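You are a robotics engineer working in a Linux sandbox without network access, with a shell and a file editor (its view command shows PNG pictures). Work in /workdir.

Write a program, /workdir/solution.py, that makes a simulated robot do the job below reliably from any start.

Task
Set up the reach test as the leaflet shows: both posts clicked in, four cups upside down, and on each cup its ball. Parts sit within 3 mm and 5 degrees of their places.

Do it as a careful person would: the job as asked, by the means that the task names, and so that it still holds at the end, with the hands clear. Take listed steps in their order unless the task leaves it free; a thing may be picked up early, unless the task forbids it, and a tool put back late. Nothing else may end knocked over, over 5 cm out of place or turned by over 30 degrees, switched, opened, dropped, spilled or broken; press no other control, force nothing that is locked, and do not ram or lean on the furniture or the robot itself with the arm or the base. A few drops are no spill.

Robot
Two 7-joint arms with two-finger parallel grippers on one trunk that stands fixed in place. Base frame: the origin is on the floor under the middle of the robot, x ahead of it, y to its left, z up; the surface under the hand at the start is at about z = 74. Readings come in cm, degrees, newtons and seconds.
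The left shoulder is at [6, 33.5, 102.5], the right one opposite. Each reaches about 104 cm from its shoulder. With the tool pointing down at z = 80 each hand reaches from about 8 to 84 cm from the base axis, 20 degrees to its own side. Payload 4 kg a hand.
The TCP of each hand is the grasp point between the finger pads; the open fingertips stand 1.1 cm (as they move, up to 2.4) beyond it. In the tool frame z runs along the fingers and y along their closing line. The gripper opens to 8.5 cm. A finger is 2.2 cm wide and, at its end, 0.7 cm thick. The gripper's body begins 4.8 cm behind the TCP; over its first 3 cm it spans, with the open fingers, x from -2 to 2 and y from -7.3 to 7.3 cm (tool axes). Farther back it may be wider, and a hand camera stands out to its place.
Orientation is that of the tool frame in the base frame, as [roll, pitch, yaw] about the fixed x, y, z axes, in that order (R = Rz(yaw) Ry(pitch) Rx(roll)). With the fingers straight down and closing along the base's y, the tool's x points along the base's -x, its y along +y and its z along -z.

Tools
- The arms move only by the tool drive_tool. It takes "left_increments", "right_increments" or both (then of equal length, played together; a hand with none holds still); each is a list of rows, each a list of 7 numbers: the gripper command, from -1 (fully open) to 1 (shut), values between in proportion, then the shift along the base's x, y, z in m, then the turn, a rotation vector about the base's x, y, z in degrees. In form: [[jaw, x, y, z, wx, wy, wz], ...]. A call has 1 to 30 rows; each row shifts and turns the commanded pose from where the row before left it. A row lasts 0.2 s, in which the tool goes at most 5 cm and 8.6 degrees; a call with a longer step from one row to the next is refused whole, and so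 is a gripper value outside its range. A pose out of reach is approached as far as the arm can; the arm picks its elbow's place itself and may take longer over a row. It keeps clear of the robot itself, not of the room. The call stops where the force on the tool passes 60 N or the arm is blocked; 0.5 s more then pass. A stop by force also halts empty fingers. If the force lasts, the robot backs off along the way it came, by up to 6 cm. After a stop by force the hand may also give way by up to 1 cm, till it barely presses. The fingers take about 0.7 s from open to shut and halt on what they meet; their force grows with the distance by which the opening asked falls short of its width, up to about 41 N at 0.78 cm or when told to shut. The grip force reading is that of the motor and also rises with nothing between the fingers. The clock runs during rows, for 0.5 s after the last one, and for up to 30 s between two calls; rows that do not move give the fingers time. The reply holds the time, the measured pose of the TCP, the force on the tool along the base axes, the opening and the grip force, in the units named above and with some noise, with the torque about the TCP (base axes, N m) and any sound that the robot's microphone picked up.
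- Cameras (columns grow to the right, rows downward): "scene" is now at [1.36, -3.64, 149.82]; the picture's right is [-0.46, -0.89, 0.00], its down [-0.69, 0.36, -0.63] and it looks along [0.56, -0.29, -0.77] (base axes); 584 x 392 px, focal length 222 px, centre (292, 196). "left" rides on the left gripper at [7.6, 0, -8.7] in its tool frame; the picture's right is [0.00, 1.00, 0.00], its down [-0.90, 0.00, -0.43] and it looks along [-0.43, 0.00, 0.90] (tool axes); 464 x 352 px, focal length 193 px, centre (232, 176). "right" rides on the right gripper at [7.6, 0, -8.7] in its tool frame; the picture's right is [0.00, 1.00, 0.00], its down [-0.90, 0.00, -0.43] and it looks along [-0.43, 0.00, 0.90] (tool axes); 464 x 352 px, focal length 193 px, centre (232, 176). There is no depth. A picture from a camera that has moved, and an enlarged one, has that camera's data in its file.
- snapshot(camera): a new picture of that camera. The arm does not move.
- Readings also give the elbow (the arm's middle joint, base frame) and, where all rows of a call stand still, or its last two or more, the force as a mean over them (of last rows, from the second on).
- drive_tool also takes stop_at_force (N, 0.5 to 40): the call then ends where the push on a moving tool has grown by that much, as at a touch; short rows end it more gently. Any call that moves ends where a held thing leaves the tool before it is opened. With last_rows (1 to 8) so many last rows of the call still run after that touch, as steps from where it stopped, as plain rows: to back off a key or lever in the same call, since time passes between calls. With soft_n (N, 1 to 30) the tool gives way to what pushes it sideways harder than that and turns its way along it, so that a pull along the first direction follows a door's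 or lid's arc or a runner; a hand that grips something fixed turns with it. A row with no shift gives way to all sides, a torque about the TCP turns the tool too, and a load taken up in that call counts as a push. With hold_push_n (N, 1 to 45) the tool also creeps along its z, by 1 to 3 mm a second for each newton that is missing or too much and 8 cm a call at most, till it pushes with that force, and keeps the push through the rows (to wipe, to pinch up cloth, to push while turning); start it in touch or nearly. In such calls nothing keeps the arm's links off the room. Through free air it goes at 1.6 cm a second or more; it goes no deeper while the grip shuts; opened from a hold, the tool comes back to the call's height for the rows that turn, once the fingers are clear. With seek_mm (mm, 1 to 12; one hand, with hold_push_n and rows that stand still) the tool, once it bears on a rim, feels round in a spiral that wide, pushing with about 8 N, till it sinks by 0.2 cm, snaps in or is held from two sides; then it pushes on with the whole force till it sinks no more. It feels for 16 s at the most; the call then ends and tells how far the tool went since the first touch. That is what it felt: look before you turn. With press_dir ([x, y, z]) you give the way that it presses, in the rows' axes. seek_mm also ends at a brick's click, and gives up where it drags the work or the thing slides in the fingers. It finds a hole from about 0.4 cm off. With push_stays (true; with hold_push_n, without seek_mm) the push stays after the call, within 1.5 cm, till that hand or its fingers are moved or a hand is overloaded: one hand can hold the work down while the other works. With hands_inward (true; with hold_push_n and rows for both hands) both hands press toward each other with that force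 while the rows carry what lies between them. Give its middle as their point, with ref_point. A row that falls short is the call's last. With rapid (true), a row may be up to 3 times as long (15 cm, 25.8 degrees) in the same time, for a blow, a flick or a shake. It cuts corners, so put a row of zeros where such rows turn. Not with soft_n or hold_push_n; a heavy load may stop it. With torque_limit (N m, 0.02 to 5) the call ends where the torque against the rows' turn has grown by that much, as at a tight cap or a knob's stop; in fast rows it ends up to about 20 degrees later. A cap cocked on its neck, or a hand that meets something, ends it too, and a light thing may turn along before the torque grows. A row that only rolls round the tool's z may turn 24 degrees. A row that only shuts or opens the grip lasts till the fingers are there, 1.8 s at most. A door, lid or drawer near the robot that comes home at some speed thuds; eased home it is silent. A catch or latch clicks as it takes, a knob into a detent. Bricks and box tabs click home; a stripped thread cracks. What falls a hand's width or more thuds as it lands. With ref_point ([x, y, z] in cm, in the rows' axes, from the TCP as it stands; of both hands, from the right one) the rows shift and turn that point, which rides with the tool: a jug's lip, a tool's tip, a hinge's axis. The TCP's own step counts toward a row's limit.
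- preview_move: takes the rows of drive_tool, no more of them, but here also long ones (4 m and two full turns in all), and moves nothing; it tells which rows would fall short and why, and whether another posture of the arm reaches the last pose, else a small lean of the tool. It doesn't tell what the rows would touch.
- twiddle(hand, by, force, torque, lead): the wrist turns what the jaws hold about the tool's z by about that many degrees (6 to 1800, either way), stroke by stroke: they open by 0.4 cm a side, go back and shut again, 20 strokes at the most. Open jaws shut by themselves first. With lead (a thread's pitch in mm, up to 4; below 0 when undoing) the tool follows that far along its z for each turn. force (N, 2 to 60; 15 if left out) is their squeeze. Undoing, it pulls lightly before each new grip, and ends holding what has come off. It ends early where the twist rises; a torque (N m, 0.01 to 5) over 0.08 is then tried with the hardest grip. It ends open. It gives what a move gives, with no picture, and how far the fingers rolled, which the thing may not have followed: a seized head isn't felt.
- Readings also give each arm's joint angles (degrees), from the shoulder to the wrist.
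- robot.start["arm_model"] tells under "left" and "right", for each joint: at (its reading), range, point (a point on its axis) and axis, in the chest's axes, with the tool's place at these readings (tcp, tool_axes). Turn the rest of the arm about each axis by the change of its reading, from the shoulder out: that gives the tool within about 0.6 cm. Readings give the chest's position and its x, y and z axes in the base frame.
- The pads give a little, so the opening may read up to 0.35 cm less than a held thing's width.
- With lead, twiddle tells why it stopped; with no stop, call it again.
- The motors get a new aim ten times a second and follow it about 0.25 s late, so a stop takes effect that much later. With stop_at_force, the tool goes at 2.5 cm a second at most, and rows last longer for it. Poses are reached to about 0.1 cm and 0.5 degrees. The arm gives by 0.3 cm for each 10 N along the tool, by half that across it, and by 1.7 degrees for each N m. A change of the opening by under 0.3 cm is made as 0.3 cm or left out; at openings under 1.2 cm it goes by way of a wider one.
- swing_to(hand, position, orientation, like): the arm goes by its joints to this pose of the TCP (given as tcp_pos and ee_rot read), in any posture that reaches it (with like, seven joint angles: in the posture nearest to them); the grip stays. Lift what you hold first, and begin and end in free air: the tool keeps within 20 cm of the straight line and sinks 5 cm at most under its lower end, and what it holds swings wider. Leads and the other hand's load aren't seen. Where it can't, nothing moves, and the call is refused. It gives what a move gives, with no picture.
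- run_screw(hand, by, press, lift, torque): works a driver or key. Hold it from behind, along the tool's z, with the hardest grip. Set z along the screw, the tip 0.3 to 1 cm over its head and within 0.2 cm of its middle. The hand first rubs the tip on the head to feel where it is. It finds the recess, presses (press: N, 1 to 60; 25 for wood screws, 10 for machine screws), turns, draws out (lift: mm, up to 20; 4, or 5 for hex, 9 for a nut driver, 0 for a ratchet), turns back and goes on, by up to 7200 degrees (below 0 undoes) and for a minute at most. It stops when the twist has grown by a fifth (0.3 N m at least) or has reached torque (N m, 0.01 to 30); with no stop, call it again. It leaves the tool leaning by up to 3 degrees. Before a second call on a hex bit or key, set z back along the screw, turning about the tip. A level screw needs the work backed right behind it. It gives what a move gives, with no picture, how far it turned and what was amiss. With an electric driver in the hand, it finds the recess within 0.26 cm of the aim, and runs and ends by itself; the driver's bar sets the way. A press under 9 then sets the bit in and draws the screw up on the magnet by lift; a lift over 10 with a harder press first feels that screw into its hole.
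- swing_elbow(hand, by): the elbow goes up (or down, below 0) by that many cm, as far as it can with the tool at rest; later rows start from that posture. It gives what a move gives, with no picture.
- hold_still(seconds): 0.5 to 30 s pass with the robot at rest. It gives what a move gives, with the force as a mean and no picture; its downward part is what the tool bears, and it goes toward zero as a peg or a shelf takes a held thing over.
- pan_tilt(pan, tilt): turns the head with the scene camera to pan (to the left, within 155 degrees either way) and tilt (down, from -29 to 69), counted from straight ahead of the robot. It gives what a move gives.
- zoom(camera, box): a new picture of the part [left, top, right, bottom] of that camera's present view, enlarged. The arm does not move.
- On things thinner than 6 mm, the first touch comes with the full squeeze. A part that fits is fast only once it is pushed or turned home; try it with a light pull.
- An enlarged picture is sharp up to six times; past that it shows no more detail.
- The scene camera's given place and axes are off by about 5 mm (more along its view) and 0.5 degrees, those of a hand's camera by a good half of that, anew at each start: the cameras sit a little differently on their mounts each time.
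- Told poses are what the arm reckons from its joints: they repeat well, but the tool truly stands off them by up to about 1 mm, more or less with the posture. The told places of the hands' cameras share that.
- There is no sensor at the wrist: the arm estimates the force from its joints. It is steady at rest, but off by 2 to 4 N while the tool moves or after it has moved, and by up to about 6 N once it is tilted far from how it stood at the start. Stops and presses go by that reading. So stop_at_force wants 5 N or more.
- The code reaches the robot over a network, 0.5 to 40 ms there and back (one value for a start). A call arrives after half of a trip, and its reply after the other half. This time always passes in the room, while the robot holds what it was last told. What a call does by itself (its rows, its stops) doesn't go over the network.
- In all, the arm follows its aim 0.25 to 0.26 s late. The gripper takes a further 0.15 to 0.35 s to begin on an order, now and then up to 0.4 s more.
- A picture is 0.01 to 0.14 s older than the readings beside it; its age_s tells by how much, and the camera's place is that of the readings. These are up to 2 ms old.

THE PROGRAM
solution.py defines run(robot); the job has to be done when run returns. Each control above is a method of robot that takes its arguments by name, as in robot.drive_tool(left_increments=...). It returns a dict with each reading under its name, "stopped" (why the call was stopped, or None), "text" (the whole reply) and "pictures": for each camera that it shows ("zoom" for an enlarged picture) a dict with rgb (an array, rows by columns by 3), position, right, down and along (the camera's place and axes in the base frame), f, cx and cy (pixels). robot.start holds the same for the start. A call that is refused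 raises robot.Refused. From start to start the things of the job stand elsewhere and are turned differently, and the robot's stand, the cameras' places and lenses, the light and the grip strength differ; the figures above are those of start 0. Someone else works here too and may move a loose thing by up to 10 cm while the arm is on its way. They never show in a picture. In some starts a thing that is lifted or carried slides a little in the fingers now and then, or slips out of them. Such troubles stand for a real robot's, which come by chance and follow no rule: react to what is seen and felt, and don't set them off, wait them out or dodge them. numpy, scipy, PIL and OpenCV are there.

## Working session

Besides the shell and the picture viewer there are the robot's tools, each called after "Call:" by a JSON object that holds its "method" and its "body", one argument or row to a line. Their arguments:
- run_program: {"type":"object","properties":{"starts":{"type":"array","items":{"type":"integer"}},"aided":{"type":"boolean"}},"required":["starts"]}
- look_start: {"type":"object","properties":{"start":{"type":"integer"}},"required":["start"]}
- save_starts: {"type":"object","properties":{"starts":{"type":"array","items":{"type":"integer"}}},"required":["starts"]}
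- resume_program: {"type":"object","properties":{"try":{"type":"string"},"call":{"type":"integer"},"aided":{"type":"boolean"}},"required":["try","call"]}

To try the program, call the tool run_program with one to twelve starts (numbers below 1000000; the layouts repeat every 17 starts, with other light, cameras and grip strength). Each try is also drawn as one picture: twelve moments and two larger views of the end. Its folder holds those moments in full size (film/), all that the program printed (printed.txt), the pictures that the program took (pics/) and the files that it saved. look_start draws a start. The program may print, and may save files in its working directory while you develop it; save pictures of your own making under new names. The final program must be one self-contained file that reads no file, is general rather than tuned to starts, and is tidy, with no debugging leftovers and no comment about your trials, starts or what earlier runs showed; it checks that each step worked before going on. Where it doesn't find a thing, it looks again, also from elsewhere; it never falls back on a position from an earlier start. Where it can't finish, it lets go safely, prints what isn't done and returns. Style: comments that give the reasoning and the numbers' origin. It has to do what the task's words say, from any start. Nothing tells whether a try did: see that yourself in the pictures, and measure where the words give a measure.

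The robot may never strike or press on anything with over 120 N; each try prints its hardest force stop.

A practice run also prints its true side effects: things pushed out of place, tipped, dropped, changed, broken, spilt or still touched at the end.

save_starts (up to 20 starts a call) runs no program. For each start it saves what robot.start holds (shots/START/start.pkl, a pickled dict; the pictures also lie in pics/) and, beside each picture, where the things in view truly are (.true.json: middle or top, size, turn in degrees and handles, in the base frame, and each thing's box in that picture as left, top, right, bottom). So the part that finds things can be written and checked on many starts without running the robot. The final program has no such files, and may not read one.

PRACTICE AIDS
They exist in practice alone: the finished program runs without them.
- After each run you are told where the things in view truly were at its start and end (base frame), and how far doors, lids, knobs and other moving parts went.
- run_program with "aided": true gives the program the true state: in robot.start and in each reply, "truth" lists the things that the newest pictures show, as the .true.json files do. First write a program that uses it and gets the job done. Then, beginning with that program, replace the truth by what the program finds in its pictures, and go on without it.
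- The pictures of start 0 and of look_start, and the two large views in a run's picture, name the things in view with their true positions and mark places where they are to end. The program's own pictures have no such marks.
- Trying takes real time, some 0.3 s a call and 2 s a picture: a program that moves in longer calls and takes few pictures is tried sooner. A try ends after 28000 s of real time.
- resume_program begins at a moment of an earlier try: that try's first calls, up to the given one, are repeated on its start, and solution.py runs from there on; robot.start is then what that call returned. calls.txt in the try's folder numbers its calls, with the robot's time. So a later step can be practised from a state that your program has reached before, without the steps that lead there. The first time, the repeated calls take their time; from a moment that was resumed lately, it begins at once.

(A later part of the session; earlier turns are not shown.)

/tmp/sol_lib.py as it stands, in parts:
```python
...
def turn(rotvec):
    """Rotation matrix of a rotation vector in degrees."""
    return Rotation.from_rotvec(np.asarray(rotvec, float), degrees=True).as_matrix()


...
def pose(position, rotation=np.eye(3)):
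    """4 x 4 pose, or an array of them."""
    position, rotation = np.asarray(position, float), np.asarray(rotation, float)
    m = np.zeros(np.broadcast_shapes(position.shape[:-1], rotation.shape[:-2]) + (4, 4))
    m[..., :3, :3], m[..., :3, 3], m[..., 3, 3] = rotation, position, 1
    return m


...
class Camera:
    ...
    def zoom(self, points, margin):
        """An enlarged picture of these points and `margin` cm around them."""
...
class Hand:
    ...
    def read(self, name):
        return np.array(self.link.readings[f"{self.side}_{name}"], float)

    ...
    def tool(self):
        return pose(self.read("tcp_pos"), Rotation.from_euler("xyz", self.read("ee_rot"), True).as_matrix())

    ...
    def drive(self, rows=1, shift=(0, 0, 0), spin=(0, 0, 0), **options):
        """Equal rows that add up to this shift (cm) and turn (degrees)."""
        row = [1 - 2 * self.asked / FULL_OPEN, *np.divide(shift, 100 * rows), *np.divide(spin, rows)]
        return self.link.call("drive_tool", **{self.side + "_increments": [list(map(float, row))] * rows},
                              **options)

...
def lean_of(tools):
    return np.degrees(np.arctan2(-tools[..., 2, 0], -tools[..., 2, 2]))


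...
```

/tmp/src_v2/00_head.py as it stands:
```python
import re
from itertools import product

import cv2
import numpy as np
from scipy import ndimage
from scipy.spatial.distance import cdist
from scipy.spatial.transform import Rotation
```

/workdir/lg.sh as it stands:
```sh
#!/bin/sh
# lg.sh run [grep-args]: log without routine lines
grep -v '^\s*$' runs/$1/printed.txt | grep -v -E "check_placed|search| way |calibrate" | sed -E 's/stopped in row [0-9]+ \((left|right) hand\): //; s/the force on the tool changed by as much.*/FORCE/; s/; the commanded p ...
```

```bash
cd /workdir && sh lg.sh 034_start7 | head -40
```

```text
[154 269s] choose red cup at [31.46 1.37 75.35] tilt 180 seated=False cost 13.7 left [32.44 2.12 76.8 ] roll -143 lean 45 sw 0 (5.5)
[159 287s] fit#3 follow pink+red+pale x=[ 0.26 0.44 -0.09 -0.41 0.74 18.43] sup=0.94 vis=1.00
[162 291s] fit#4 pick pink+red x=[-0.02 -0.07 -0.09 0.01 0.35 0.99] sup=0.97 vis=1.00
[163 292s] grip 3.78 -> 3.96 F 5.1 (0.0)
[164 293s] grip 3.47 -> 3.93 F 11.0 (0.0)
[166 297s] swing_to left z 81.73 F [-0.7, -1.4, 0.4] stopped: stopped (left hand): the held thing left the tool
Red cup: the left arm's swing was stopped: stopped (left hand): the held thing left the tool
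[172 308s] choose red cup at [25.6 -0.06 75.84] tilt 102 seated=True cost 11.5 right [26.06 0.65 76.78] roll 57 lean -42 sw -30 (0.1)
[175 314s] fit#7 follow pink+red x=[-0.02 0.22 0.15 2.32 -1.18 4.08] sup=0.98 vis=1.00
[180 319s] fit#8 pick pink+red x=[ 0.04 0.02 -0.41 -0.78 0.56 0.1 ] sup=1.00 vis=1.00
[181 320s] grip 3.63 -> 3.93 F 7.3 (0.0)
[182 320s] grip 3.32 -> 3.83 F 16.4 (0.0)
[184 324s] swing_to right z 82.03 F [1.6, -1.2, -0.4] stopped: stopped (right hand): the held thing left the tool
Red cup: the right arm's swing was stopped: stopped (right hand): the held thing left the tool
[189 331s] choose red cup at [43.77 -3.05 75.84] tilt 102 seated=True cost 11.5 left [43.06 -3.49 76.77] roll -148 lean -42 sw 30 (0.1)
[195 350s] fit#11 follow pink+red x=[ 0.21 0.15 -0.03 0.32 -0.15 -4.95] sup=1.00 vis=1.00
[198 354s] fit#12 pick pink+red x=[ 0.06 0.01 0.1 -0.03 0.08 0.23] sup=1.00 vis=1.00
[199 355s] grip 3.63 -> 3.96 F 7.7 (0.0)
[200 356s] grip 3.32 -> 3.89 F 16.6 (0.0)
[203 363s] swing_to left z 84.31 F [0.0, -1.5, -1.0] stopped: stopped (left hand): the held thing left the tool
Red cup: the left arm's swing was stopped: stopped (left hand): the held thing left the tool
[211 380s] survey missing ['red cup'] (1.2)
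Red cup: it is nowhere to be seen.
[253 468s] survey missing ['red cup'] (1.2)
Red cup: it is nowhere to be seen.
[295 555s] survey missing ['red cup'] (1.2)
Red cup: it is nowhere to be seen.
[337 643s] survey missing ['red cup'] (1.2)
Red cup: it is nowhere to be seen.
[379 730s] survey missing ['red cup'] (1.2)
Red cup: it is nowhere to be seen.
[421 818s] survey missing ['red cup'] (1.1)
Red cup: it is nowhere to be seen.
[463 905s] survey missing ['red cup'] (1.1)
Red cup: it is nowhere to be seen.
[505 992s] survey missing ['red cup'] (1.2)
Red cup: it is nowhere to be seen.
[547 1080s] survey missing ['red cup'] (1.1)
Red cup: it is nowhere to be seen.
[589 1169s] survey missing ['red cup'] (1.0)
```

```bash
cd /workdir && sed -n '196,206p' runs/034_start7/calls.txt | tr '\n' ';'; grep -E "way (left|right)" runs/034_start7/printed.txt | sed -n 1,12p | cut -c1-110; cat > resume.txt <<'E'
034_start7/state189.pkl
h=job.hands[0]; R=job.link.robot; h.asked=3.32
def tr():
    r=R.zoom(camera='left',box=[60,50,404,350])
    c=[t for t in r['truth'] if 'cup' in t['name']]
    if not c: return None
    t=min(c,key=lambda t:np.linalg.norm(np.array(t['centre'])-h.tool[:3,3]))
    return np.round(np.array(t['centre'])-h.tool[:3,3],1), t.get('tilt')
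print(h.tool[:3,3],h.opening,tr())
ax=h.tool[:3,1]; sg=1 if lean_of(pose(h.tool[:3,3],turn(ax*5)@h.tool[:3,:3]))>lean_of(h.tool) else -1
for k in range(9):
    r=h.drive(5,(-0.5,0,0.3),sg*ax*10); print(k,f"{r['time_s']:.1f}",round(lean_of(h.tool)),h.opening,h.read('grip_force'),tr(),'LEFT' if r['stopped'] else '')
    if r['stopped']: break
E
```

```text
196 350.8 s drive_tool;197 353.7 s drive_tool;198 353.7 s zoom;199 355.1 s drive_tool;200 355.8 s drive_tool;201 357.1 s drive_tool;202 358.2 s swing_to;203 362.8 s swing_to;204 363.7 s drive_tool;205 366.6 s drive_tool;206 370.1 s swing_to;[155 277s] way left [32.44  2.12 82.8 ] roll -143 lean 45 sw 0 legs 3 (0.0)
[165 294s] way left [40.13 -5.87 83.75] roll 28 lean -9 sw 15 legs 2 (0.0)
[168 301s] way left [ 52.    34.   114.05] roll 60 lean -0 sw 0 legs 2 (0.0)
[173 311s] way right [26.06  0.65 82.78] roll 57 lean -42 sw -30 legs 1 (0.0)
[183 322s] way right [51.76 -2.89 85.12] roll -15 lean 57 sw -15 legs 3 (0.0)
[186 328s] way right [ 52.   -34.   114.05] roll -60 lean -0 sw 0 legs 1 (0.0)
[190 334s] way left [43.06 -3.49 82.77] roll -148 lean -42 sw 30 legs 4 (0.0)
[201 357s] way left [52.67 -2.11 85.06] roll -90 lean 60 sw 0 legs 4 (0.1)
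[205 367s] way left [ 52.    34.   114.05] roll 60 lean -0 sw 0 legs 4 (0.0)
[219 380s] way right [ 65.92 -10.    99.83] roll -0 lean 15 sw -15 legs 1 (0.0)
[221 384s] way right [36.06 -8.94 99.83] roll -15 lean 15 sw -30 legs 1 (0.0)
[223 388s] way right [ 65.92 -36.    99.83] roll -0 lean 15 sw 45 legs 4 (0.0)
```

Call:
{"method": "resume_program", "body": {
  "try": "034_start7",
  "call": 201,
  "aided": true
}}

```text
start 7: the program ran to its end; ended at 373 s after 19 calls; force stops 0; side effects: none; picture: runs/035_start7/film.png
truly, at the start (base frame, cm): target cup middle [40.2, 3.6, 76.2], turned 91.0 degrees; target ball middle [53.8, -24.1, 76.0], turned -7.0 degrees; target cup middle [68.1, 10.7, 76.2], turned 95.0 degrees; target ball middle [37.5, -30.4, 76.0], turned 56.0 degrees; target cup middle [59.4, 10.7, 76.2], turned 77.0 degrees; target ball middle [52.5, -38.8, 76.0], turned -86.0 degrees; target cup middle [46.0, 11.6, 76.2], turned 112.0 degrees; target ball middle [69.3, -41.0, 76.0], turned -128.0 degrees; short post middle [64.8, -6.1, 76.6], turned -34.0 degrees; tall post middle [69.8, -20.4, 75.9], turned 77.0 degrees; gripper finger middle [49.1, 28.9, 75.8], turned -90.0 degrees; gripper finger middle [53.9, 28.9, 75.8], turned -90.0 degrees; finger stand middle [51.5, 29.5, 74.7], turned -90.0 degrees; joint pin middle [49.0, 38.5, 74.8], turned -90.0 degrees; ball holder middle [59.0, -30.5, 74.5], turned -90.0 degrees; joint pin middle [49.0, 43.5, 74.8], turned -90.0 degrees
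truly, at the end (base frame, cm): target cup middle [28.0, 3.6, 76.0], turned 6.0 degrees; target ball middle [53.8, -24.1, 76.0], turned -7.0 degrees; target cup middle [59.4, -8.5, 81.8], turned 13.0 degrees; target ball middle [37.5, -30.4, 76.0], turned 56.0 degrees; target cup middle [59.4, 10.7, 76.2], turned 77.0 degrees; target ball middle [52.5, -38.8, 76.0], turned -86.0 degrees; target cup middle [59.4, -18.9, 85.2], turned -175.0 degrees; target ball middle [69.3, -41.0, 76.0], turned -128.0 degrees; short post middle [59.4, -8.4, 77.8], turned -90.0 degrees; tall post middle [59.4, -18.8, 79.5], turned 91.0 degrees; ball holder middle [59.0, -30.5, 74.5], turned -90.0 degrees; gripper finger middle [49.1, 28.9, 75.8], turned -90.0 degrees; finger stand middle [51.5, 29.5, 74.7], turned -90.0 degrees; gripper finger middle [53.9, 28.9, 75.8], turned -90.0 degrees; gripper palm middle [68.5, 27.6, 76.3], turned -90.0 degrees; joint pin middle [49.0, 38.5, 74.8], turned -90.0 degrees
[43.22 -3.24 82.75] 3.33 (array([16.2, -5.3, -1. ]), 180)
0 360.6 -32 3.33 0.0 (array([16.7, -5.2, -1.3]), 180) 
1 362.2 -22 3.33 0.0 (array([-14.2,   6.8,  -7.4]), 78) 
2 363.7 -12 3.33 0.1 (array([-13.7,   6.9,  -7.7]), 78) 
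3 365.2 -2 3.33 0.1 (array([-13.2,   6.8,  -8. ]), 78) 
4 366.7 8 3.33 0.0 (array([-12.8,   6.8,  -8.3]), 78) 
5 368.2 18 3.33 0.0 (array([-12.3,   6.9,  -8.6]), 78) 
6 369.8 28 3.33 0.1 (array([-11.8,   6.8,  -8.9]), 78) 
7 371.3 38 3.33 0.1 (array([-11.2,   6.8,  -9.2]), 78) 
8 372.8 48 3.33 0.1 (array([-10.7,   6.9,  -9.4]), 78) 
[198 373s] placed 4
```

```bash
cd /workdir; ls; wc -l src/*.py; cat mk.sh; cat src/00_head.py src/10_kin.py src/15_shapes.py
```

```text
__pycache__
base.py
body.py
dev.py
dims.py
ed.py
lg.sh
lib.py
mk.sh
pics
pk.py
resume.txt
runs
sel.py
sh.py
shots
solution.py
src
start0
stats.py
t_all.py
t_find.py
t_fit.py
t_held.py
t_leg.py
t_plan.py
t_prof.py
t_seq.py
t_show.py
t_state.py
t_survey.py
t_white.py
v
    9 src/00_head.py
  141 src/10_kin.py
  180 src/15_shapes.py
  215 src/20_view.py
  113 src/30_room.py
   84 src/35_find.py
  145 src/40_robot.py
  229 src/50_plan.py
  445 src/60_job.py
   85 src/90_debug.py
 1646 total
#!/bin/sh
cd /workdir
if [ "$1" = final ]; then cat src/[0-8]*.py > solution.py; else cat src/*.py > solution.py; fi
python -m pyflakes solution.py 2>/dev/null | head; python -m py_compile solution.py; wc -l solution.py
import re
from collections import namedtuple
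from itertools import product

import cv2
import numpy as np
from scipy import ndimage
from scipy.spatial.distance import cdist
from scipy.spatial.transform import Rotation


# ---------------------------------------------------------------- small geometry

def unit(v):
    v = np.asarray(v, float)
    return v / np.maximum(np.linalg.norm(v, axis=-1, keepdims=True), 1e-12)


def turn(rotvec):
    """Rotation matrix of a rotation vector in degrees."""
    return Rotation.from_rotvec(np.asarray(rotvec, float), degrees=True).as_matrix()


def turn_between(a, b):
    """Rotation vector (degrees, base axes) that takes orientation a to b."""
    return Rotation.from_matrix(b @ np.swapaxes(a, -1, -2)).as_rotvec(degrees=True)


def about(axis, degrees):
    """Rotation matrices about x (0), y (1) or z (2) for an array of angles."""
    t = np.radians(np.asarray(degrees, float))
    m = np.zeros(t.shape + (3, 3))
    i, j = (axis + 1) % 3, (axis + 2) % 3
    m[..., axis, axis] = 1
    m[..., i, i] = m[..., j, j] = np.cos(t)
    m[..., j, i] = np.sin(t)
    m[..., i, j] = -np.sin(t)
    return m


def pose(position, rotation=np.eye(3)):
    """4 x 4 pose, or an array of them."""
    position, rotation = np.asarray(position, float), np.asarray(rotation, float)
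    m = np.zeros(np.broadcast_shapes(position.shape[:-1], rotation.shape[:-2]) + (4, 4))
    m[..., :3, :3], m[..., :3, 3], m[..., 3, 3] = rotation, position, 1
    return m


def shifted(p, by):
    p = np.array(p)
    p[..., :3, 3] += by
    return p


def apply(p, points):
    """Points (n x 3) given in the frame of pose(s) p, in the outer frame."""
    return np.asarray(points, float) @ np.swapaxes(p[..., :3, :3], -1, -2) + p[..., None, :3, 3]


def between(a, b, fractions):
    """Poses on the straight move from a to b."""
    f = np.asarray(fractions, float)[:, None]
    return pose(a[:3, 3] + f * (b[:3, 3] - a[:3, 3]),
                turn(f * turn_between(a[:3, :3], b[:3, :3])) @ a[:3, :3])


def wrap(degrees, period=360):
    return (np.asarray(degrees) + period / 2) % period - period / 2


def angle(a, b):
    return np.degrees(np.arccos(np.clip(np.sum(unit(a) * unit(b), -1), -1, 1)))


def heading_of(v):
    return np.degrees(np.arctan2(v[1], v[0]))


UP = np.array([0.0, 0.0, 1.0])
POINT_DOWN = np.diag([-1.0, 1.0, -1.0])     # fingers down, camera on the robot's side


# ---------------------------------------------------------------- arm kinematics

class Arm:
    """Shoulder, elbow and wrist of one arm, from robot.start["arm_model"].

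    The joints' side offsets (under 0.7 cm) are left out: this model only chooses postures and
    judges clearances; the robot itself solves for the exact pose.
    """

    def __init__(self, model, chest):
        points, axes = np.array(model["point"]), unit(model["axis"])
        tcp, tool = np.array(model["tcp"]), np.array(model["tool_axes"]).T
        for j, at in enumerate(model["at"]):    # unwind to all-zero readings: arm straight up
            back = turn(-at * axes[j])
            points[j + 1:] = (points[j + 1:] - points[j]) @ back.T + points[j]
            axes[j + 1:] = axes[j + 1:] @ back.T
            tcp, tool = back @ (tcp - points[j]) + points[j], back @ tool
        self.sign = np.sign(axes.sum(1))
        self.shoulder = points[1] + chest
        self.upper, self.fore, self.hand = np.diff([points[1, 2], points[3, 2], points[5, 2], tcp[2]])
        self.tool = np.round(tool)
        self.low, self.high = np.array(model["range"], float).T
        # Keep joints 2, 4 and 6 bent, off their singular postures, and the camera off the forearm.
        self.low[1::2], self.high[5] = (2, 20, 4), 112

    def forward(self, q):
        """Elbow, wrist and tool pose for joint readings q (... x 7)."""
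        a = np.asarray(q, float) * self.sign
        r = about(2, a[..., 0]) @ about(1, a[..., 1])
        elbow = self.shoulder + self.upper * r[..., 2]
        r = r @ about(2, a[..., 2]) @ about(1, a[..., 3])
        wrist = elbow + self.fore * r[..., 2]
        r = r @ about(2, a[..., 4]) @ about(1, a[..., 5]) @ about(2, a[..., 6])
        return elbow, wrist, pose(wrist + self.hand * r[..., 2], r @ self.tool)

    def _circle(self, wrist):
        line = unit(wrist - self.shoulder)
        top = unit(UP - line * line[..., 2:])
        return line, top, np.cross(top, line)

    def swivel(self, q):
        """Where the elbow is on its circle: 0 at the top, positive to the left."""
        elbow, wrist, _ = self.forward(q)
        _, top, left = self._circle(wrist)
        out = elbow - self.shoulder
        return np.degrees(np.arctan2(np.sum(out * left, -1), np.sum(out * top, -1)))

    def inverse(self, tool, swivel):
        """Joint readings for tool pose(s), with joints 2, 4 and 6 bent forward; NaN out of reach."""
        wrist = tool[..., :3, 3] - self.hand * tool[..., :3, 2]
        reach = np.linalg.norm(wrist - self.shoulder, axis=-1, keepdims=True)
        line, top, left = self._circle(wrist)
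        along = (self.upper ** 2 - self.fore ** 2 + reach ** 2) / (2 * reach)
        radius = np.sqrt(np.maximum(self.upper ** 2 - along ** 2, 0))
        s = np.radians(np.asarray(swivel, float))[..., None]
        upper = along * line + radius * (np.cos(s) * top + np.sin(s) * left)
        angles, r = [], np.eye(3)
        for link in (upper, wrist - self.shoulder - upper, tool[..., :3, 2]):
            v = unit(np.einsum("...ji,...j->...i", r, link))
            angles += [np.degrees(np.arctan2(v[..., 1], v[..., 0])), angle(v, UP)]
            r = r @ about(2, angles[-2]) @ about(1, angles[-1])
        rest = np.swapaxes(r, -1, -2) @ tool[..., :3, :3] @ self.tool.T
        angles.append(np.degrees(np.arctan2(rest[..., 1, 0], rest[..., 0, 0])))
        return np.where(radius > 0, np.stack(angles, -1) * self.sign, np.nan)

    def slack(self, q):
        """Degrees left to the nearest end of a joint's range (-99 out of reach)."""
        return np.nan_to_num(np.minimum(q - self.low, self.high - q).min(-1), nan=-99)


# ---------------------------------------------------------------- the kit (cm, measured in pictures)

def lathe(profile, at=(0, 0), sides=48):
    """Corners of a convex solid of revolution from (radius, z) pairs."""
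    a = np.arange(sides) * 2 * np.pi / sides
    return np.concatenate([np.c_[at[0] + r * np.cos(a), at[1] + r * np.sin(a), np.full(sides, z)]
                           for r, z in profile])


def square(profile, at=(0, 0), bevel=0.06):
    """Corners of a square bar with bevelled edges from (half width, z) pairs."""
    return np.array([[at[0] + i * (r - bevel * k), at[1] + j * (r - bevel * (1 - k)), z]
                     for r, z in profile for i in (-1, 1) for j in (-1, 1) for k in (0, 1)])


class Shape:
    """A part as it stands when placed, z up. Its origin is the point on its axis where it is
    gripped, `foot` above its lower end; the heights that are given count from that end.

    solids: convex pieces of what shows in the part's colour; bulk: (radius, from, to) cylinders that
    enclose it; twins: the turns that leave it alike; rests: the tilts in which it can rest on the
    table; seat: where the next part stands on it; waist: where it is gripped when its top is down;
    width: the most that it measures between the pads; depth: how far the fingertips reach past its
    axis; squeeze: how much less than its width the fingers are asked for (None: shut); give: the
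    share by which it then flattens.
    """

    def __init__(self, kind, solids, bulk, twins, rests, foot, seat, waist, width, depth, squeeze=None, give=0.0):
        self.kind, self.rests, self.foot, self.seat, self.waist = kind, rests, foot, seat - foot, waist - foot
        self.width, self.depth, self.squeeze, self.give = width, depth, squeeze, give
        self.twins = pose(np.zeros(3), twins.reshape(-1, 3, 3))
        self.solids = [solid - foot * UP for solid in solids]
        self.bulk = np.array(bulk, float) - [0, foot, foot]
        self.lip = [lathe([(2.42, 0), (2.5, 0.08), (2.42, 0.16)]) - foot * UP] if kind == "cup" else []
        self.hull = np.concatenate(self.solids + self.lip)

    def span(self, in_hand):
        """Its width between the 2.2 cm wide pads, when it lies so in the tool frame."""
        x, y, z = apply(in_hand, self.hull).T
        return np.ptp(y[(np.abs(x) < 1.1) & (z < fingertip(self.width))])

    def held(self, place, tool):
        """Its pose in the tool frame. A ball has no axis, so it is given the tool's."""
        in_hand = np.linalg.inv(tool) @ place
        return pose(in_hand[:3, 3], POINT_DOWN) if self.kind == "ball" else in_hand

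    def resting(self, xy, level, heading=0.0, tilt=0.0, roll=0.0):
        r = about(2, heading) @ about(1, tilt) @ about(2, roll)
        return pose([xy[0], xy[1], level - (self.hull @ r[2]).min()], r)

    def distance(self, place, points):
        local = (points - place[:3, 3]) @ place[:3, :3]
        if self.kind == "ball":
            return np.linalg.norm(local, axis=-1) - self.foot
        radius, z = np.hypot(local[..., 0], local[..., 1]), local[..., 2]
        return np.min([box_distance(radius - r, np.maximum(low - z, z - high))
                       for r, low, high in self.bulk], 0)

    def spheres(self):
        """(x, y, z, radius) rows that cover the part."""
        if self.kind == "ball":
            return np.array([[0, 0, 0, self.foot]])
        rings = lathe([(r - 0.3, z) for r, low, high in self.bulk for z in (low + 0.2, high - 0.2)], sides=8)
        return np.c_[rings, np.full(len(rings), 0.5)]


def box_distance(*beyond):
    """Signed distance to a box, from how far points lie beyond its faces along each axis."""
    beyond = np.array(beyond)
    return np.linalg.norm(np.maximum(beyond, 0), axis=0) + np.minimum(beyond.max(0), 0)


def post_shape(h):
    """A 2 cm peg, a 2.4 cm shank, a 5.4 cm disc and a cone that centres the cup. Lying, it rests on
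    the disc's rim and the peg's end."""
    return Shape("post",
                 [square([(0.86, 0), (1.0, 0.15), (1.0, 1.25)], bevel=0.0),
                  square([(1.13, 1.25), (1.19, 1.31), (1.19, h - 1.1)]),
                  lathe([(2.36, h - 1.31), (2.69, h - 1.1), (2.69, h - 0.8)]),
                  lathe([(2.1, h - 0.8), (1.69, h)])],
                 [(1.6, 0, h - 1.4), (2.7, h - 1.4, h - 0.8), (2.1, h - 0.8, h)], about(2, (0, 90, 180, 270)),
                 rests=(0, 90 - np.degrees(np.arctan(1.7 / (h - 1.25))), 180),
                 foot=h - 0.95, seat=h - 0.8, waist=h / 2 - 0.9, width=5.38, depth=1.5)


def slants(rolls, leans):
    """Rolls x leans of turns: the top tipped toward -x, then turned about z."""
    return about(2, rolls)[:, None] @ about(1, -np.asarray(leans))


ROLLS = np.arange(0, 360, 15)
SHORT_POST, TALL_POST = post_shape(5.2), post_shape(8.6)
# The ball sinks about 0.1 cm into the dimple in the 4.5 cm cup's bottom.
CUP = Shape("cup",
            [lathe([(np.interp(z, (0.1, 1.5, 3, 4.27, 4.42, 4.5), (2.23, 2.07, 1.82, 1.57, 1.5, 1.3)), z)
                    for z in np.arange(0.1, 4.55, 0.1)])],
            [(2.5, 0, 0.3), (2.25, 0.3, 1.5), (2.05, 1.5, 3), (1.85, 3, 4.5)], about(2, ROLLS),
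            rests=(0, 102, 180), foot=3.2, seat=4.4, waist=3.0, width=4.2, depth=1.0, squeeze=0.38, give=0.05)
BALL = Shape("ball",
             [lathe([(2 * np.sin(a), 2 - 2 * np.cos(a)) for a in np.linspace(0, np.pi, 21)], sides=40)],
             [(2, 0, 4)], slants(ROLLS, range(-30, 61, 15)),
             rests=(0,), foot=2.0, seat=4.0, waist=2.0, width=4.0, depth=1.15, squeeze=0.65, give=0.13)

TABLE_LEVEL = 74.0      # as told; the calibration refines it
# The plate's frame: origin in the middle of its top, x away from the ruler, y to the left.
PLATE_HALF, PLATE_THICK, SOCKET_DEPTH = (7.0, 11.0), 1.2, 1.22
SOCKETS, BOSSES = [(3.3, 2.6), (3.3, -7.8)], [(-3.3, 7.8), (-3.3, -2.6)]
PLATE_SLAB = np.array([[i * PLATE_HALF[0], j * PLATE_HALF[1], z]
                       for i in (-1, 1) for j in (-1, 1) for z in (0, -PLATE_THICK)])
PLATE_BLUE = ([square([(1.38, 0.0), (1.44, 0.06), (1.44, 1.17), (1.38, 1.23)], at) for at in SOCKETS]
              + [lathe([(2.05, -0.03), (1.79, 0.68)], at) for at in BOSSES])


class Part:
    def __init__(self, name, shape, colour, seat):
        self.name, self.shape, self.colour = name, shape, colour
        self.seat = seat        # a place on the plate, or the part that it stands on
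        self.pose = None        # where it was last seen
        self.placed = False
        self.redone = 0         # how often it was found out of its place
        self.troubles = 0       # how often a step with it failed

    def goal(self, plate):
        if isinstance(self.seat, Part):
            return self.seat.goal(plate) @ pose((self.seat.shape.seat + self.shape.foot) * UP)
        return plate @ pose([*self.seat, self.shape.foot])

    def look(self, place, view):
        """Its solids and their colours from this view: a cup's lip and inside are pale."""
        shape, colours = self.shape, alike(self.colour)
        if shape.lip and (view.pose[:3, 3] - place[:3, 3]) @ place[:3, 2] < -shape.foot:
            return shape.solids + shape.lip, colours + ("pale",)
        return shape.solids, colours


def leaflet_steps():
    """The parts in the order of the leaflet's steps 2 to 6."""
    tall = Part("tall post", TALL_POST, "blue", SOCKETS[1])
    short = Part("short post", SHORT_POST, "blue", SOCKETS[0])
    cups = {colour: Part(colour + " cup", CUP, colour, seat) for colour, seat in
            (("yellow", short), ("black", tall), ("red", BOSSES[0]), ("purple", BOSSES[1]))}
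    balls = [Part(colour + " ball", BALL, colour, cups[cup]) for colour, cup in
             (("blue", "yellow"), ("pink", "black"), ("white", "red"), ("yellow", "purple"))]
    return [tall, short, *cups.values(), *balls]


# ---------------------------------------------------------------- the robot's bulk

FULL_OPEN = 8.53
CAMERA = pose([7.6, 0, -8.7], np.array([[0, 1, 0], [-0.903, 0, -0.43], [-0.43, 0, 0.903]]).T)


def fingertip(opening):
    """How far the tips stand beyond the TCP: they swing on 5.7 cm links, from 1.1 when open."""
    return np.sqrt(5.715 ** 2 - (opening / 2 - 0.5) ** 2) - 3.23


def hand_spheres(opening):
    """(x, y, z, radius) rows, tool frame, that cover the hand as the other hand's camera sees it."""
    y, tip = opening / 2, fingertip(opening)
    side = [(x, y + 0.35, tip - 0.33, 0.37) for x in (-0.8, -0.27, 0.27, 0.8)]                  # pad
    side += [(x, y + 0.6, tip - z, 0.65) for x in (-0.55, 0.55) for z in (1.1, 1.9, 2.7, 3.5)]
    for t in np.linspace(0, 1, 5):                                                              # links
        side += [(x, y + 2.4 + t * (3.5 - y), tip - 5.2 - 4.5 * t, 1.0) for x in (-0.6, 0.6)]
        side += [(x, y + 0.8 + t * (0.5 - y), tip - 4.4 - t * (3.1 + tip), 0.9) for x in (-1.1, 0, 1.1)]
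    side += [(0, 1.2, -6.8, 2.1), (0, 2.6, -8.6, 2.1),                                          # palm
             (-4.6, 0.8, -9.6, 2.0), (-4.6, 0.8, -11, 2.0), (5.9, 3, -15.2, 1.9)]               # boxes
    middle = [(8.1, 0, -9.9, 2.1), (5.2, 0, -11.4, 1.0), (5.9, 0, -15.2, 1.9)]                  # cameras
    middle += [(0, 0, z, 4.0) for z in (-12.5, -15.5, -19, -23, -27)]                           # wrist
    return np.r_[side, np.array(side) * [1, -1, 1, 1], middle]


def arm_spheres(arm, q):
    """Centres (... x n x 3) and radii of spheres that cover the links from the upper arm to the wrist."""
    elbow, wrist, _ = arm.forward(q)
    centres = ([arm.shoulder + t * (elbow - arm.shoulder) for t in (0.2, 0.4, 0.6, 0.8)]
               + [elbow + t * (wrist - elbow) for t in (0, 0.25, 0.5, 0.75, 1)])
    return np.stack(centres, -2), np.array([5.5, 5.5, 5.5, 6.5, 8.0, 6.5, 5.0, 5.0, 6.0])
```

```bash
cd /workdir; cat src/20_view.py src/30_room.py
```

```text
# ---------------------------------------------------------------- pictures

# Hue (degrees), saturation and value ranges, once a camera's gains make the table top WOOD.
WOOD = np.array([180, 155, 119]) / 255
COLOURS = {
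    "blue": [((190, 235), (0.27, 1), (0.08, 9))],
    "red": [((-8, 14), (0.3, 1), (0.15, 9))],
    "pink": [((-40, -8), (0.25, 1), (0.2, 9))],
    "purple": [((250, 312), (0.25, 1), (0.1, 9))],
    "yellow": [((37, 65), (0.6, 1), (0.2, 9)), ((30, 65), (0.8, 1), (0.2, 9))],
    "white": [((36, 110), (0, 0.23), (0.45, 9))],
    "black": [((-45, 315), (0, 0.5), (0, 0.24)), ((10, 60), (0.25, 1), (0, 0.33))],     # it mirrors the wood
    "pale": [((-45, 315), (0, 0.19), (0, 9))],
    "grey": [((-45, 315), (0, 0.13), (0.28, 0.66))],
    "wood": [((22, 44), (0.21, 0.56), (0.27, 9))],
}


def alike(colour):
    """The colours that a part's rim may show: in the light from the wood, pink turns red."""
    return ("pink", "red") if colour in ("pink", "red") else (colour,)


def sample(image, uv):
    """Bilinear samples of an image at pixel positions (... x 2); NaN outside it."""
    flat = uv.reshape(-1, 2).astype(np.float32)
    padded = np.resize(flat, (-(-len(flat) // 1024) or 1, 1024, 2))     # remap wants a small grid
    out = cv2.remap(image, padded, None, cv2.INTER_LINEAR, borderValue=(np.nan,) * 3)
    return out.reshape((-1,) + image.shape[2:])[:len(flat)].reshape(uv.shape[:-1] + image.shape[2:])


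class View:
    """One picture with its camera: `told` as the robot gives it, `pose` with the mount's error."""

    def __init__(self, picture, gain=1.0, mount=np.eye(4)):
        axes = np.stack([picture["right"], picture["down"], picture["along"]], 1)
        self.told = pose(picture["position"], Rotation.from_matrix(axes).as_matrix())
        self.pose = self.told @ mount
        self.f, self.centre = picture["f"], np.array([picture["cx"], picture["cy"]]) - 0.5
        self.rgb = cv2.GaussianBlur(np.float32(picture["rgb"] * (gain / 255)), (0, 0), 0.8)
        self.size = np.array(self.rgb.shape[1::-1])
        self.hidden = np.zeros(self.rgb.shape[:2], np.uint8)    # where something is in the way
        self._hsv = cv2.cvtColor(self.rgb, cv2.COLOR_RGB2HSV)
        self._hsv[..., 0] = wrap(self._hsv[..., 0] - 135) + 135
        self._masks = {}

    def mask(self, colour):
        if colour not in self._masks:
            self._masks[colour] = np.float32(np.any([cv2.inRange(self._hsv, *np.array(bounds, float).T)
                                                     for bounds in COLOURS[colour]], 0))
        return self._masks[colour]

    def pixels(self, in_camera):
        return self.centre + self.f * in_camera[..., :2] / np.maximum(in_camera[..., 2:], 0.5)

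    def project(self, points):
        return self.pixels((np.asarray(points, float) - self.pose[:3, 3]) @ self.pose[:3, :3])

    def on_level(self, uv, z):
        """Where the pixels' rays meet the level z."""
        uv = np.asarray(uv, float)
        ray = np.concatenate([(uv - self.centre) / self.f, np.ones_like(uv[..., :1])], -1)
        ray = ray @ self.pose[:3, :3].T
        return self.pose[:3, 3] + ray * (z - self.pose[2, 3]) / np.minimum(ray[..., 2:], -1e-3)

    def silhouette(self, solids, place, grow=0.0):
        """Mask of the pixels that convex solids at this place cover, grown by `grow` cm."""
        out = np.zeros(self.hidden.shape, np.uint8)
        for solid in solids:
            local = apply(np.linalg.inv(self.pose) @ place, solid)
            local = local[local[:, 2] > 0.5]
            if len(local) > 2:
                hull = cv2.convexHull(np.int32(np.round(self.pixels(local))))
                cv2.fillConvexPoly(out, hull, 1)
                if grow:
                    width = min(int(2 * grow * self.f / local[:, 2].mean()) + 1, 200)
                    cv2.polylines(out, [hull], True, 1, width)
        return out

    def hide_spheres(self, centres, radii):
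        local = (centres - self.pose[:3, 3]) @ self.pose[:3, :3]
        across = unit(np.cross(local, UP + 1e-3))
        frames = np.stack([across, np.cross(unit(local), across), unit(local)], 1)
        for rim in local[:, None] + radii[:, None, None] * lathe([(1.05, 0)], sides=16) @ frames:
            if rim[:, 2].min() > 1:
                cv2.fillConvexPoly(self.hidden, np.int32(self.pixels(rim)), 1)

    def outline(self, solids, in_camera, spacing=4.0):
        """Points (model frame) along the silhouette of convex solids, and their outward normals."""
        hulls = []
        for solid in solids:
            uv = np.float32(self.pixels(apply(in_camera, solid)))
            order = cv2.convexHull(uv, returnPoints=False)[:, 0]
            corners, step = uv[order], np.roll(uv[order], -1, 0) - uv[order]
            hulls.append((solid[order], corners, step, unit(step[:, ::-1] * [1, -1])))
        points, normals = [], []
        for k, (vertices, corners, step, outward) in enumerate(hulls):
            run = np.r_[0, np.cumsum(np.linalg.norm(step, axis=1))]
            at = np.interp(np.linspace(0, run[-1], int(np.clip(run[-1] / spacing, 12, 300)), False)
                           + 1e-3, run, np.arange(len(run)))
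            side = np.minimum(at.astype(int), len(corners) - 1)
            part = (at - side)[:, None]
            uv = corners[side] + part * step[side]
            keep = np.ones(len(uv), bool)
            for _, other, _, out in hulls[:k] + hulls[k + 1:]:
                keep &= (uv @ out.T - np.sum(other * out, 1)).max(1) > 0.3
            points.append((vertices[side] * (1 - part) + np.roll(vertices, -1, 0)[side] * part)[keep])
            normals.append(outward[side][keep])
        return np.concatenate(points), np.concatenate(normals)

    def edges(self, colours, uv, normals, reach, scale):
        """How far along each normal the colours end (pixels, NaN if not within reach), and
        whether the place can be seen at all. `scale` is in pixels to a cm."""
        t = np.arange(-reach - 4.0, reach + 5)
        shown = np.where(self.hidden, np.float32(np.nan), np.max([self.mask(c) for c in colours], 0))
        inside = sample(shown, uv[:, None] + t[:, None] * normals[:, None])
        drop = np.nan_to_num(ndimage.correlate1d(inside, [1, 1, 1, 1, 0, -1, -1, -1, -1])[:, 4:-4]) / 4
        best = np.argmax(drop - 0.3 * np.abs(t[4:-4]) / reach, 1)
        rows = np.arange(len(uv))
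        # Sheen and shade move the mask's border by up to 1 mm; the edge is the steepest step near it.
        blur = 1.5 + 0.06 * scale
        around = np.arange(-np.ceil(2 * blur) - 1, np.ceil(2 * blur) + 1.1, 0.5)
        near = t[4:-4][best][:, None] + around
        rgb = sample(self.rgb, uv[:, None] + near[..., None] * normals[:, None])
        step = np.nan_to_num(np.linalg.norm(rgb[:, 4:] - rgb[:, :-4], axis=-1))
        peak = np.argmax((step * np.exp(-(around[2:-2] / blur) ** 2 / 2))[:, 2:-2], 1) + 2
        weight = np.maximum(step - 0.6 * step[rows, peak][:, None], 0) + 1e-9
        weight *= np.abs(np.arange(step.shape[1]) - peak[:, None]) <= 4
        offset = np.sum(weight * near[:, 2:-2], 1) / weight.sum(1)
        return np.where(drop[rows, best] > 0.6, offset, np.nan), np.isfinite(inside[:, reach:reach + 9]).all(1)

    def rim(self, uv, normals, reach):
        """As edges(), but blind to colour: the whole outline is shifted and grown till it meets the
        most sharp steps."""
        t = np.arange(-reach - 8.0, reach + 9)
        spots = uv[:, None] + t[:, None] * normals[:, None]
        hidden = ~(sample(np.float32(self.hidden), spots) == 0)
        rgb = np.log(np.nan_to_num(sample(self.rgb, spots)) + 0.05)
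        step = np.linalg.norm(ndimage.gaussian_filter(rgb, (0.7, 0.7, 0), order=(0, 1, 0)), axis=-1)
        # Against the steps around it, grain and soft shadows count about 1, a rim 2 to 4.
        sharp = step / (ndimage.uniform_filter1d(step, 17) + 0.002)
        sharp[ndimage.maximum_filter1d(hidden, 5)] = 0
        side, rows = np.linspace(-reach, reach, min(2 * reach + 1, 41)), np.arange(len(uv))
        moves = np.array([m for m in product(side, side, side[np.abs(side) <= reach / 4]) if np.hypot(*m[:2]) <= reach])
        at = np.clip(np.rint(moves @ np.c_[normals, np.ones(len(uv))].T), -reach, reach).astype(int) + reach + 8
        near = at[np.minimum(sharp, 2.5)[rows, at].sum(1).argmax()][:, None] + np.arange(-3, 4)
        peak = near[rows, sharp[rows[:, None], near].argmax(1)]
        before, top, after = (step[rows, peak + k] for k in (-1, 0, 1))
        offset = t[peak] + np.clip((after - before) / np.maximum(4 * top - 2 * before - 2 * after, 1e-9), -1, 1)
        return np.where(sharp[rows, peak] > 1.6, offset, np.nan), ~hidden[:, reach + 4:reach + 13].any(1)


def fit(views, solids, colours, in_camera, spread, reach, start=0.0):
    """Fit a model's silhouette to the edges of its colours, in one or several views.

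    in_camera(x, view) gives the model's pose in that camera for parameters x, which are expected
    within `spread` of zero. Edges are first sought `reach` cm around, then ever nearer.
    Returns x, the share of the visible outline that lies on an edge, and the share that is visible.
    """
    spread = np.asarray(spread, float)
    x, support = np.zeros(len(spread)) + start, 0.0
    # The white ball takes on the hue and shade of all around it, so it has no colour to go by.
    # Sheen hides the colour at the rims of cups and balls; only the blue parts are matt.
    rounds = [(cm, colours != ("white",)) for cm in (reach, *np.geomspace(reach, 0.1, 5))]
    if colours[0] not in ("blue", "white"):
        rounds += [(0.3, False)] * ("pale" in colours) + [(0.15, False), (0.1, False)]
    for cm, by_colour in rounds:
        matches, visible, total = [], 0, 0
        for view in views:
            place = in_camera(x, view)
            points, normals = view.outline(solids, place)
            local = apply(place, points)
            uv, scale = view.pixels(local), view.f / max(np.median(local[:, 2]), 1)
            window = int(np.clip(cm * scale, 3, 90))
            offset, seen = (view.edges(colours, uv, normals, window + 2, scale) if by_colour
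                            else view.rim(uv, normals, window))
            visible, total = visible + seen.sum(), total + len(seen)
            ok = np.isfinite(offset)
            matches.append((view, points[ok], normals[ok], np.sum(uv * normals, 1)[ok] + offset[ok],
                            np.full(ok.sum(), window / 4), np.full(ok.sum(), max(1.2, 0.09 * scale))))

        def misses(x):
            return np.concatenate([np.sum(v.pixels(apply(in_camera(x, v), p)) * n, 1) - at
                                   for v, p, n, at, _, _ in matches])

        noise = np.concatenate([m[4] for m in matches])
        for _ in range(3):
            miss = misses(x)
            slope = np.stack([(misses(x + d) - miss) * 1e3 for d in np.diag(spread) / 1e3], 1)
            # Cauchy weights; neighbouring points err alike, so 4 of them count as one.
            weight = 1 / (noise ** 2 + miss ** 2) / 4
            x = x - spread * np.linalg.solve(slope.T * weight @ slope + np.eye(len(x)),
                                             slope.T @ (weight * miss) + x / spread)
        if cm < 0.11:
            on_edge = np.abs(misses(x)) < np.concatenate([m[5] for m in matches])
            support = max(support, min(on_edge.sum() / max(visible, 1), 1.0))
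            if support < 0.3 and "pale" not in colours:     # the plate is pale too
                break       # it isn't there, and chance edges mustn't make it seem so
    return x, support, visible / max(total, 1)


def nudge(x):
    """Pose from three shifts (cm) and three turns (degrees)."""
    return pose(x[:3], turn(x[3:6]))


def table_gain(picture, level):
    """Gains that turn this camera's view of the table top into WOOD."""
    view = View(picture)
    ahead = [[x, y, level] for x in range(30, 76) for y in range(-40, 31)]
    rgb = sample(view.rgb, view.project(ahead))
    r, g, b = rgb.T
    return WOOD / np.median(rgb[(r > 1.15 * b) & (g > 0.7 * r) & (g > 1.08 * b) & (r > 0.15)], 0)


# ---------------------------------------------------------------- the room

CELL = 0.25
GRID = np.stack(np.meshgrid(np.arange(10, 120, CELL), np.arange(-80, 70, CELL), indexing="ij"), -1)


def from_above(views, image_of, z):
    """A mask of each view redrawn on GRID at height z; later views fill in what earlier ones miss."""
    points = np.dstack([GRID, np.full(GRID.shape[:2], z)])
    out = np.full(GRID.shape[:2], np.nan)
    for view in views:
        out = np.where(np.isnan(out), sample(np.float32(image_of(view)), view.project(points)), out)
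    return out > 0.5


def at_cells(grid, xy):
    return sample(np.float32(grid), (xy[..., ::-1] - GRID[0, 0, ::-1]) / CELL)


def opened(mask, kernel):
    return cv2.morphologyEx(np.uint8(mask), cv2.MORPH_OPEN, np.uint8(kernel)) > 0


def patches(mask, area):
    """The connected patches of a GRID mask that are larger than `area` cm2."""
    count, labels, stats, _ = cv2.connectedComponentsWithStats(np.uint8(mask))
    return [labels == k for k in range(1, count) if stats[k, cv2.CC_STAT_AREA] * CELL ** 2 > area]


def filled(mask):
    return cv2.fillConvexPoly(np.zeros(mask.shape, np.uint8),
                              cv2.convexHull(cv2.findNonZero(np.uint8(mask))), 1) > 0


class Prism:
    """An obstacle with a footprint on GRID, a height and a lean away from the robot."""

    def __init__(self, footprint, level, height, lean=0.0):
        self.level, self.height, self.slope = level, height, np.tan(np.radians(lean))
        spacing = (CELL * np.cos(np.radians(lean)), CELL)
        self.across = np.float32(ndimage.distance_transform_edt(~footprint, spacing)
                                 if footprint.any() else np.full(footprint.shape, 99))

    def distance(self, points):
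        height = points[..., 2] - self.level
        across = at_cells(self.across, points[..., :2] - height[..., None] * [self.slope, 0])
        return box_distance(np.nan_to_num(across, nan=99), height - self.height)


class Room:
    """The table, the walls beside and behind it and what stands on it, from the head's pictures."""

    def __init__(self, views, level, plate=None):
        self.level, self.plate = level, plate
        wood = opened(from_above(views, lambda view: view.mask("wood"), level), np.ones((3, 3)))
        self.wood = np.any(patches(wood, 40), 0)
        self.table = filled(self.wood)
        # A wall rises from the table's right edge and one from its far edge: each edge is the
        # tangent, facing about that way, that passes nearest to the table's middle.
        spots = GRID[self.table][::7]
        self.walls = []
        for heading in (-90, 0):
            normals = about(2, heading + np.arange(-15, 15.1, 0.5))[:, :2, 0]
            extent = (spots @ normals.T).max(0)
            k = np.argmin(extent - normals @ spots.mean(0))
            self.walls.append((normals[k], extent[k]))
        # What hides the wood for 30 x 10 cm, in the table's far half, is a leaflet on its stand:
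        # 27 cm high, it leans back by about 30 degrees.
        covered = self._unexplained(views) & (GRID[..., 0] > spots[:, 0].mean())
        covered &= GRID @ self.walls[0][0] < self.walls[0][1]
        bars = [cv2.fillConvexPoly(np.zeros((91, 131), np.uint8),
                                   np.int32(cv2.boxPoints(((65, 45), (120, 40), heading))), 1)
                for heading in range(-24, 25, 4)]
        self.leaflets = np.any([opened(covered, bar) for bar in bars], 0)
        self.prisms = [Prism(self.leaflets, level, 28, lean=30)]

    def _unexplained(self, views):
        return ~self.wood & ~from_above(views, lambda view: view.hidden, self.level)

    def add_clutter(self, views):
        """Map all else that the views show on the table, outside their hidden areas."""
        free = self.table & ~self.leaflets
        # The grey ball holder is 1 cm high; the other kit's loose parts stay under 5 cm.
        grey = from_above(views, lambda view: view.mask("grey") * (view.hidden == 0), self.level + 1)
        flat = np.zeros_like(free)
        for patch in patches(opened(grey & free, np.ones((4, 4))), 15):
            flat |= filled(patch)
        other = free & self._unexplained(views) & ~ndimage.binary_dilation(flat, iterations=7)
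        self.prisms[1:] = [Prism(flat, self.level, 1.1), Prism(opened(other, np.ones((5, 5))), self.level, 5)]

    def plate_distance(self, points):
        local = (points - self.plate[:3, 3]) @ self.plate[:3, :3]
        x, y, z = np.moveaxis(local, -1, 0)
        return np.min([box_distance(abs(x) - PLATE_HALF[0], abs(y) - PLATE_HALF[1], z)]
                      + [box_distance(np.hypot(x - u, y - v) - 2.05, z - (1.25 if (u, v) in SOCKETS else 0.7))
                         for u, v in SOCKETS + BOSSES], 0)

    def distance(self, points):
        """From points to all but the table top and the kit's parts."""
        return np.min([extent - points[..., :2] @ normal for normal, extent in self.walls]
                      + [prism.distance(points) for prism in self.prisms]
                      + ([] if self.plate is None else [self.plate_distance(points)]), 0)

    def floor(self, point):
        """The level that a loose part at this point rests on."""
        on_plate = (np.abs(apply(np.linalg.inv(self.plate), [point])[0, :2]) < PLATE_HALF).all()
        return self.level + PLATE_THICK * on_plate

    def open_table(self, points):
        """Whether a loose part can be there; what seems to lie behind a leaflet's foot is print."""
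        return at_cells(self.table & ~self.leaflets, points[..., :2]) > 0.5
```

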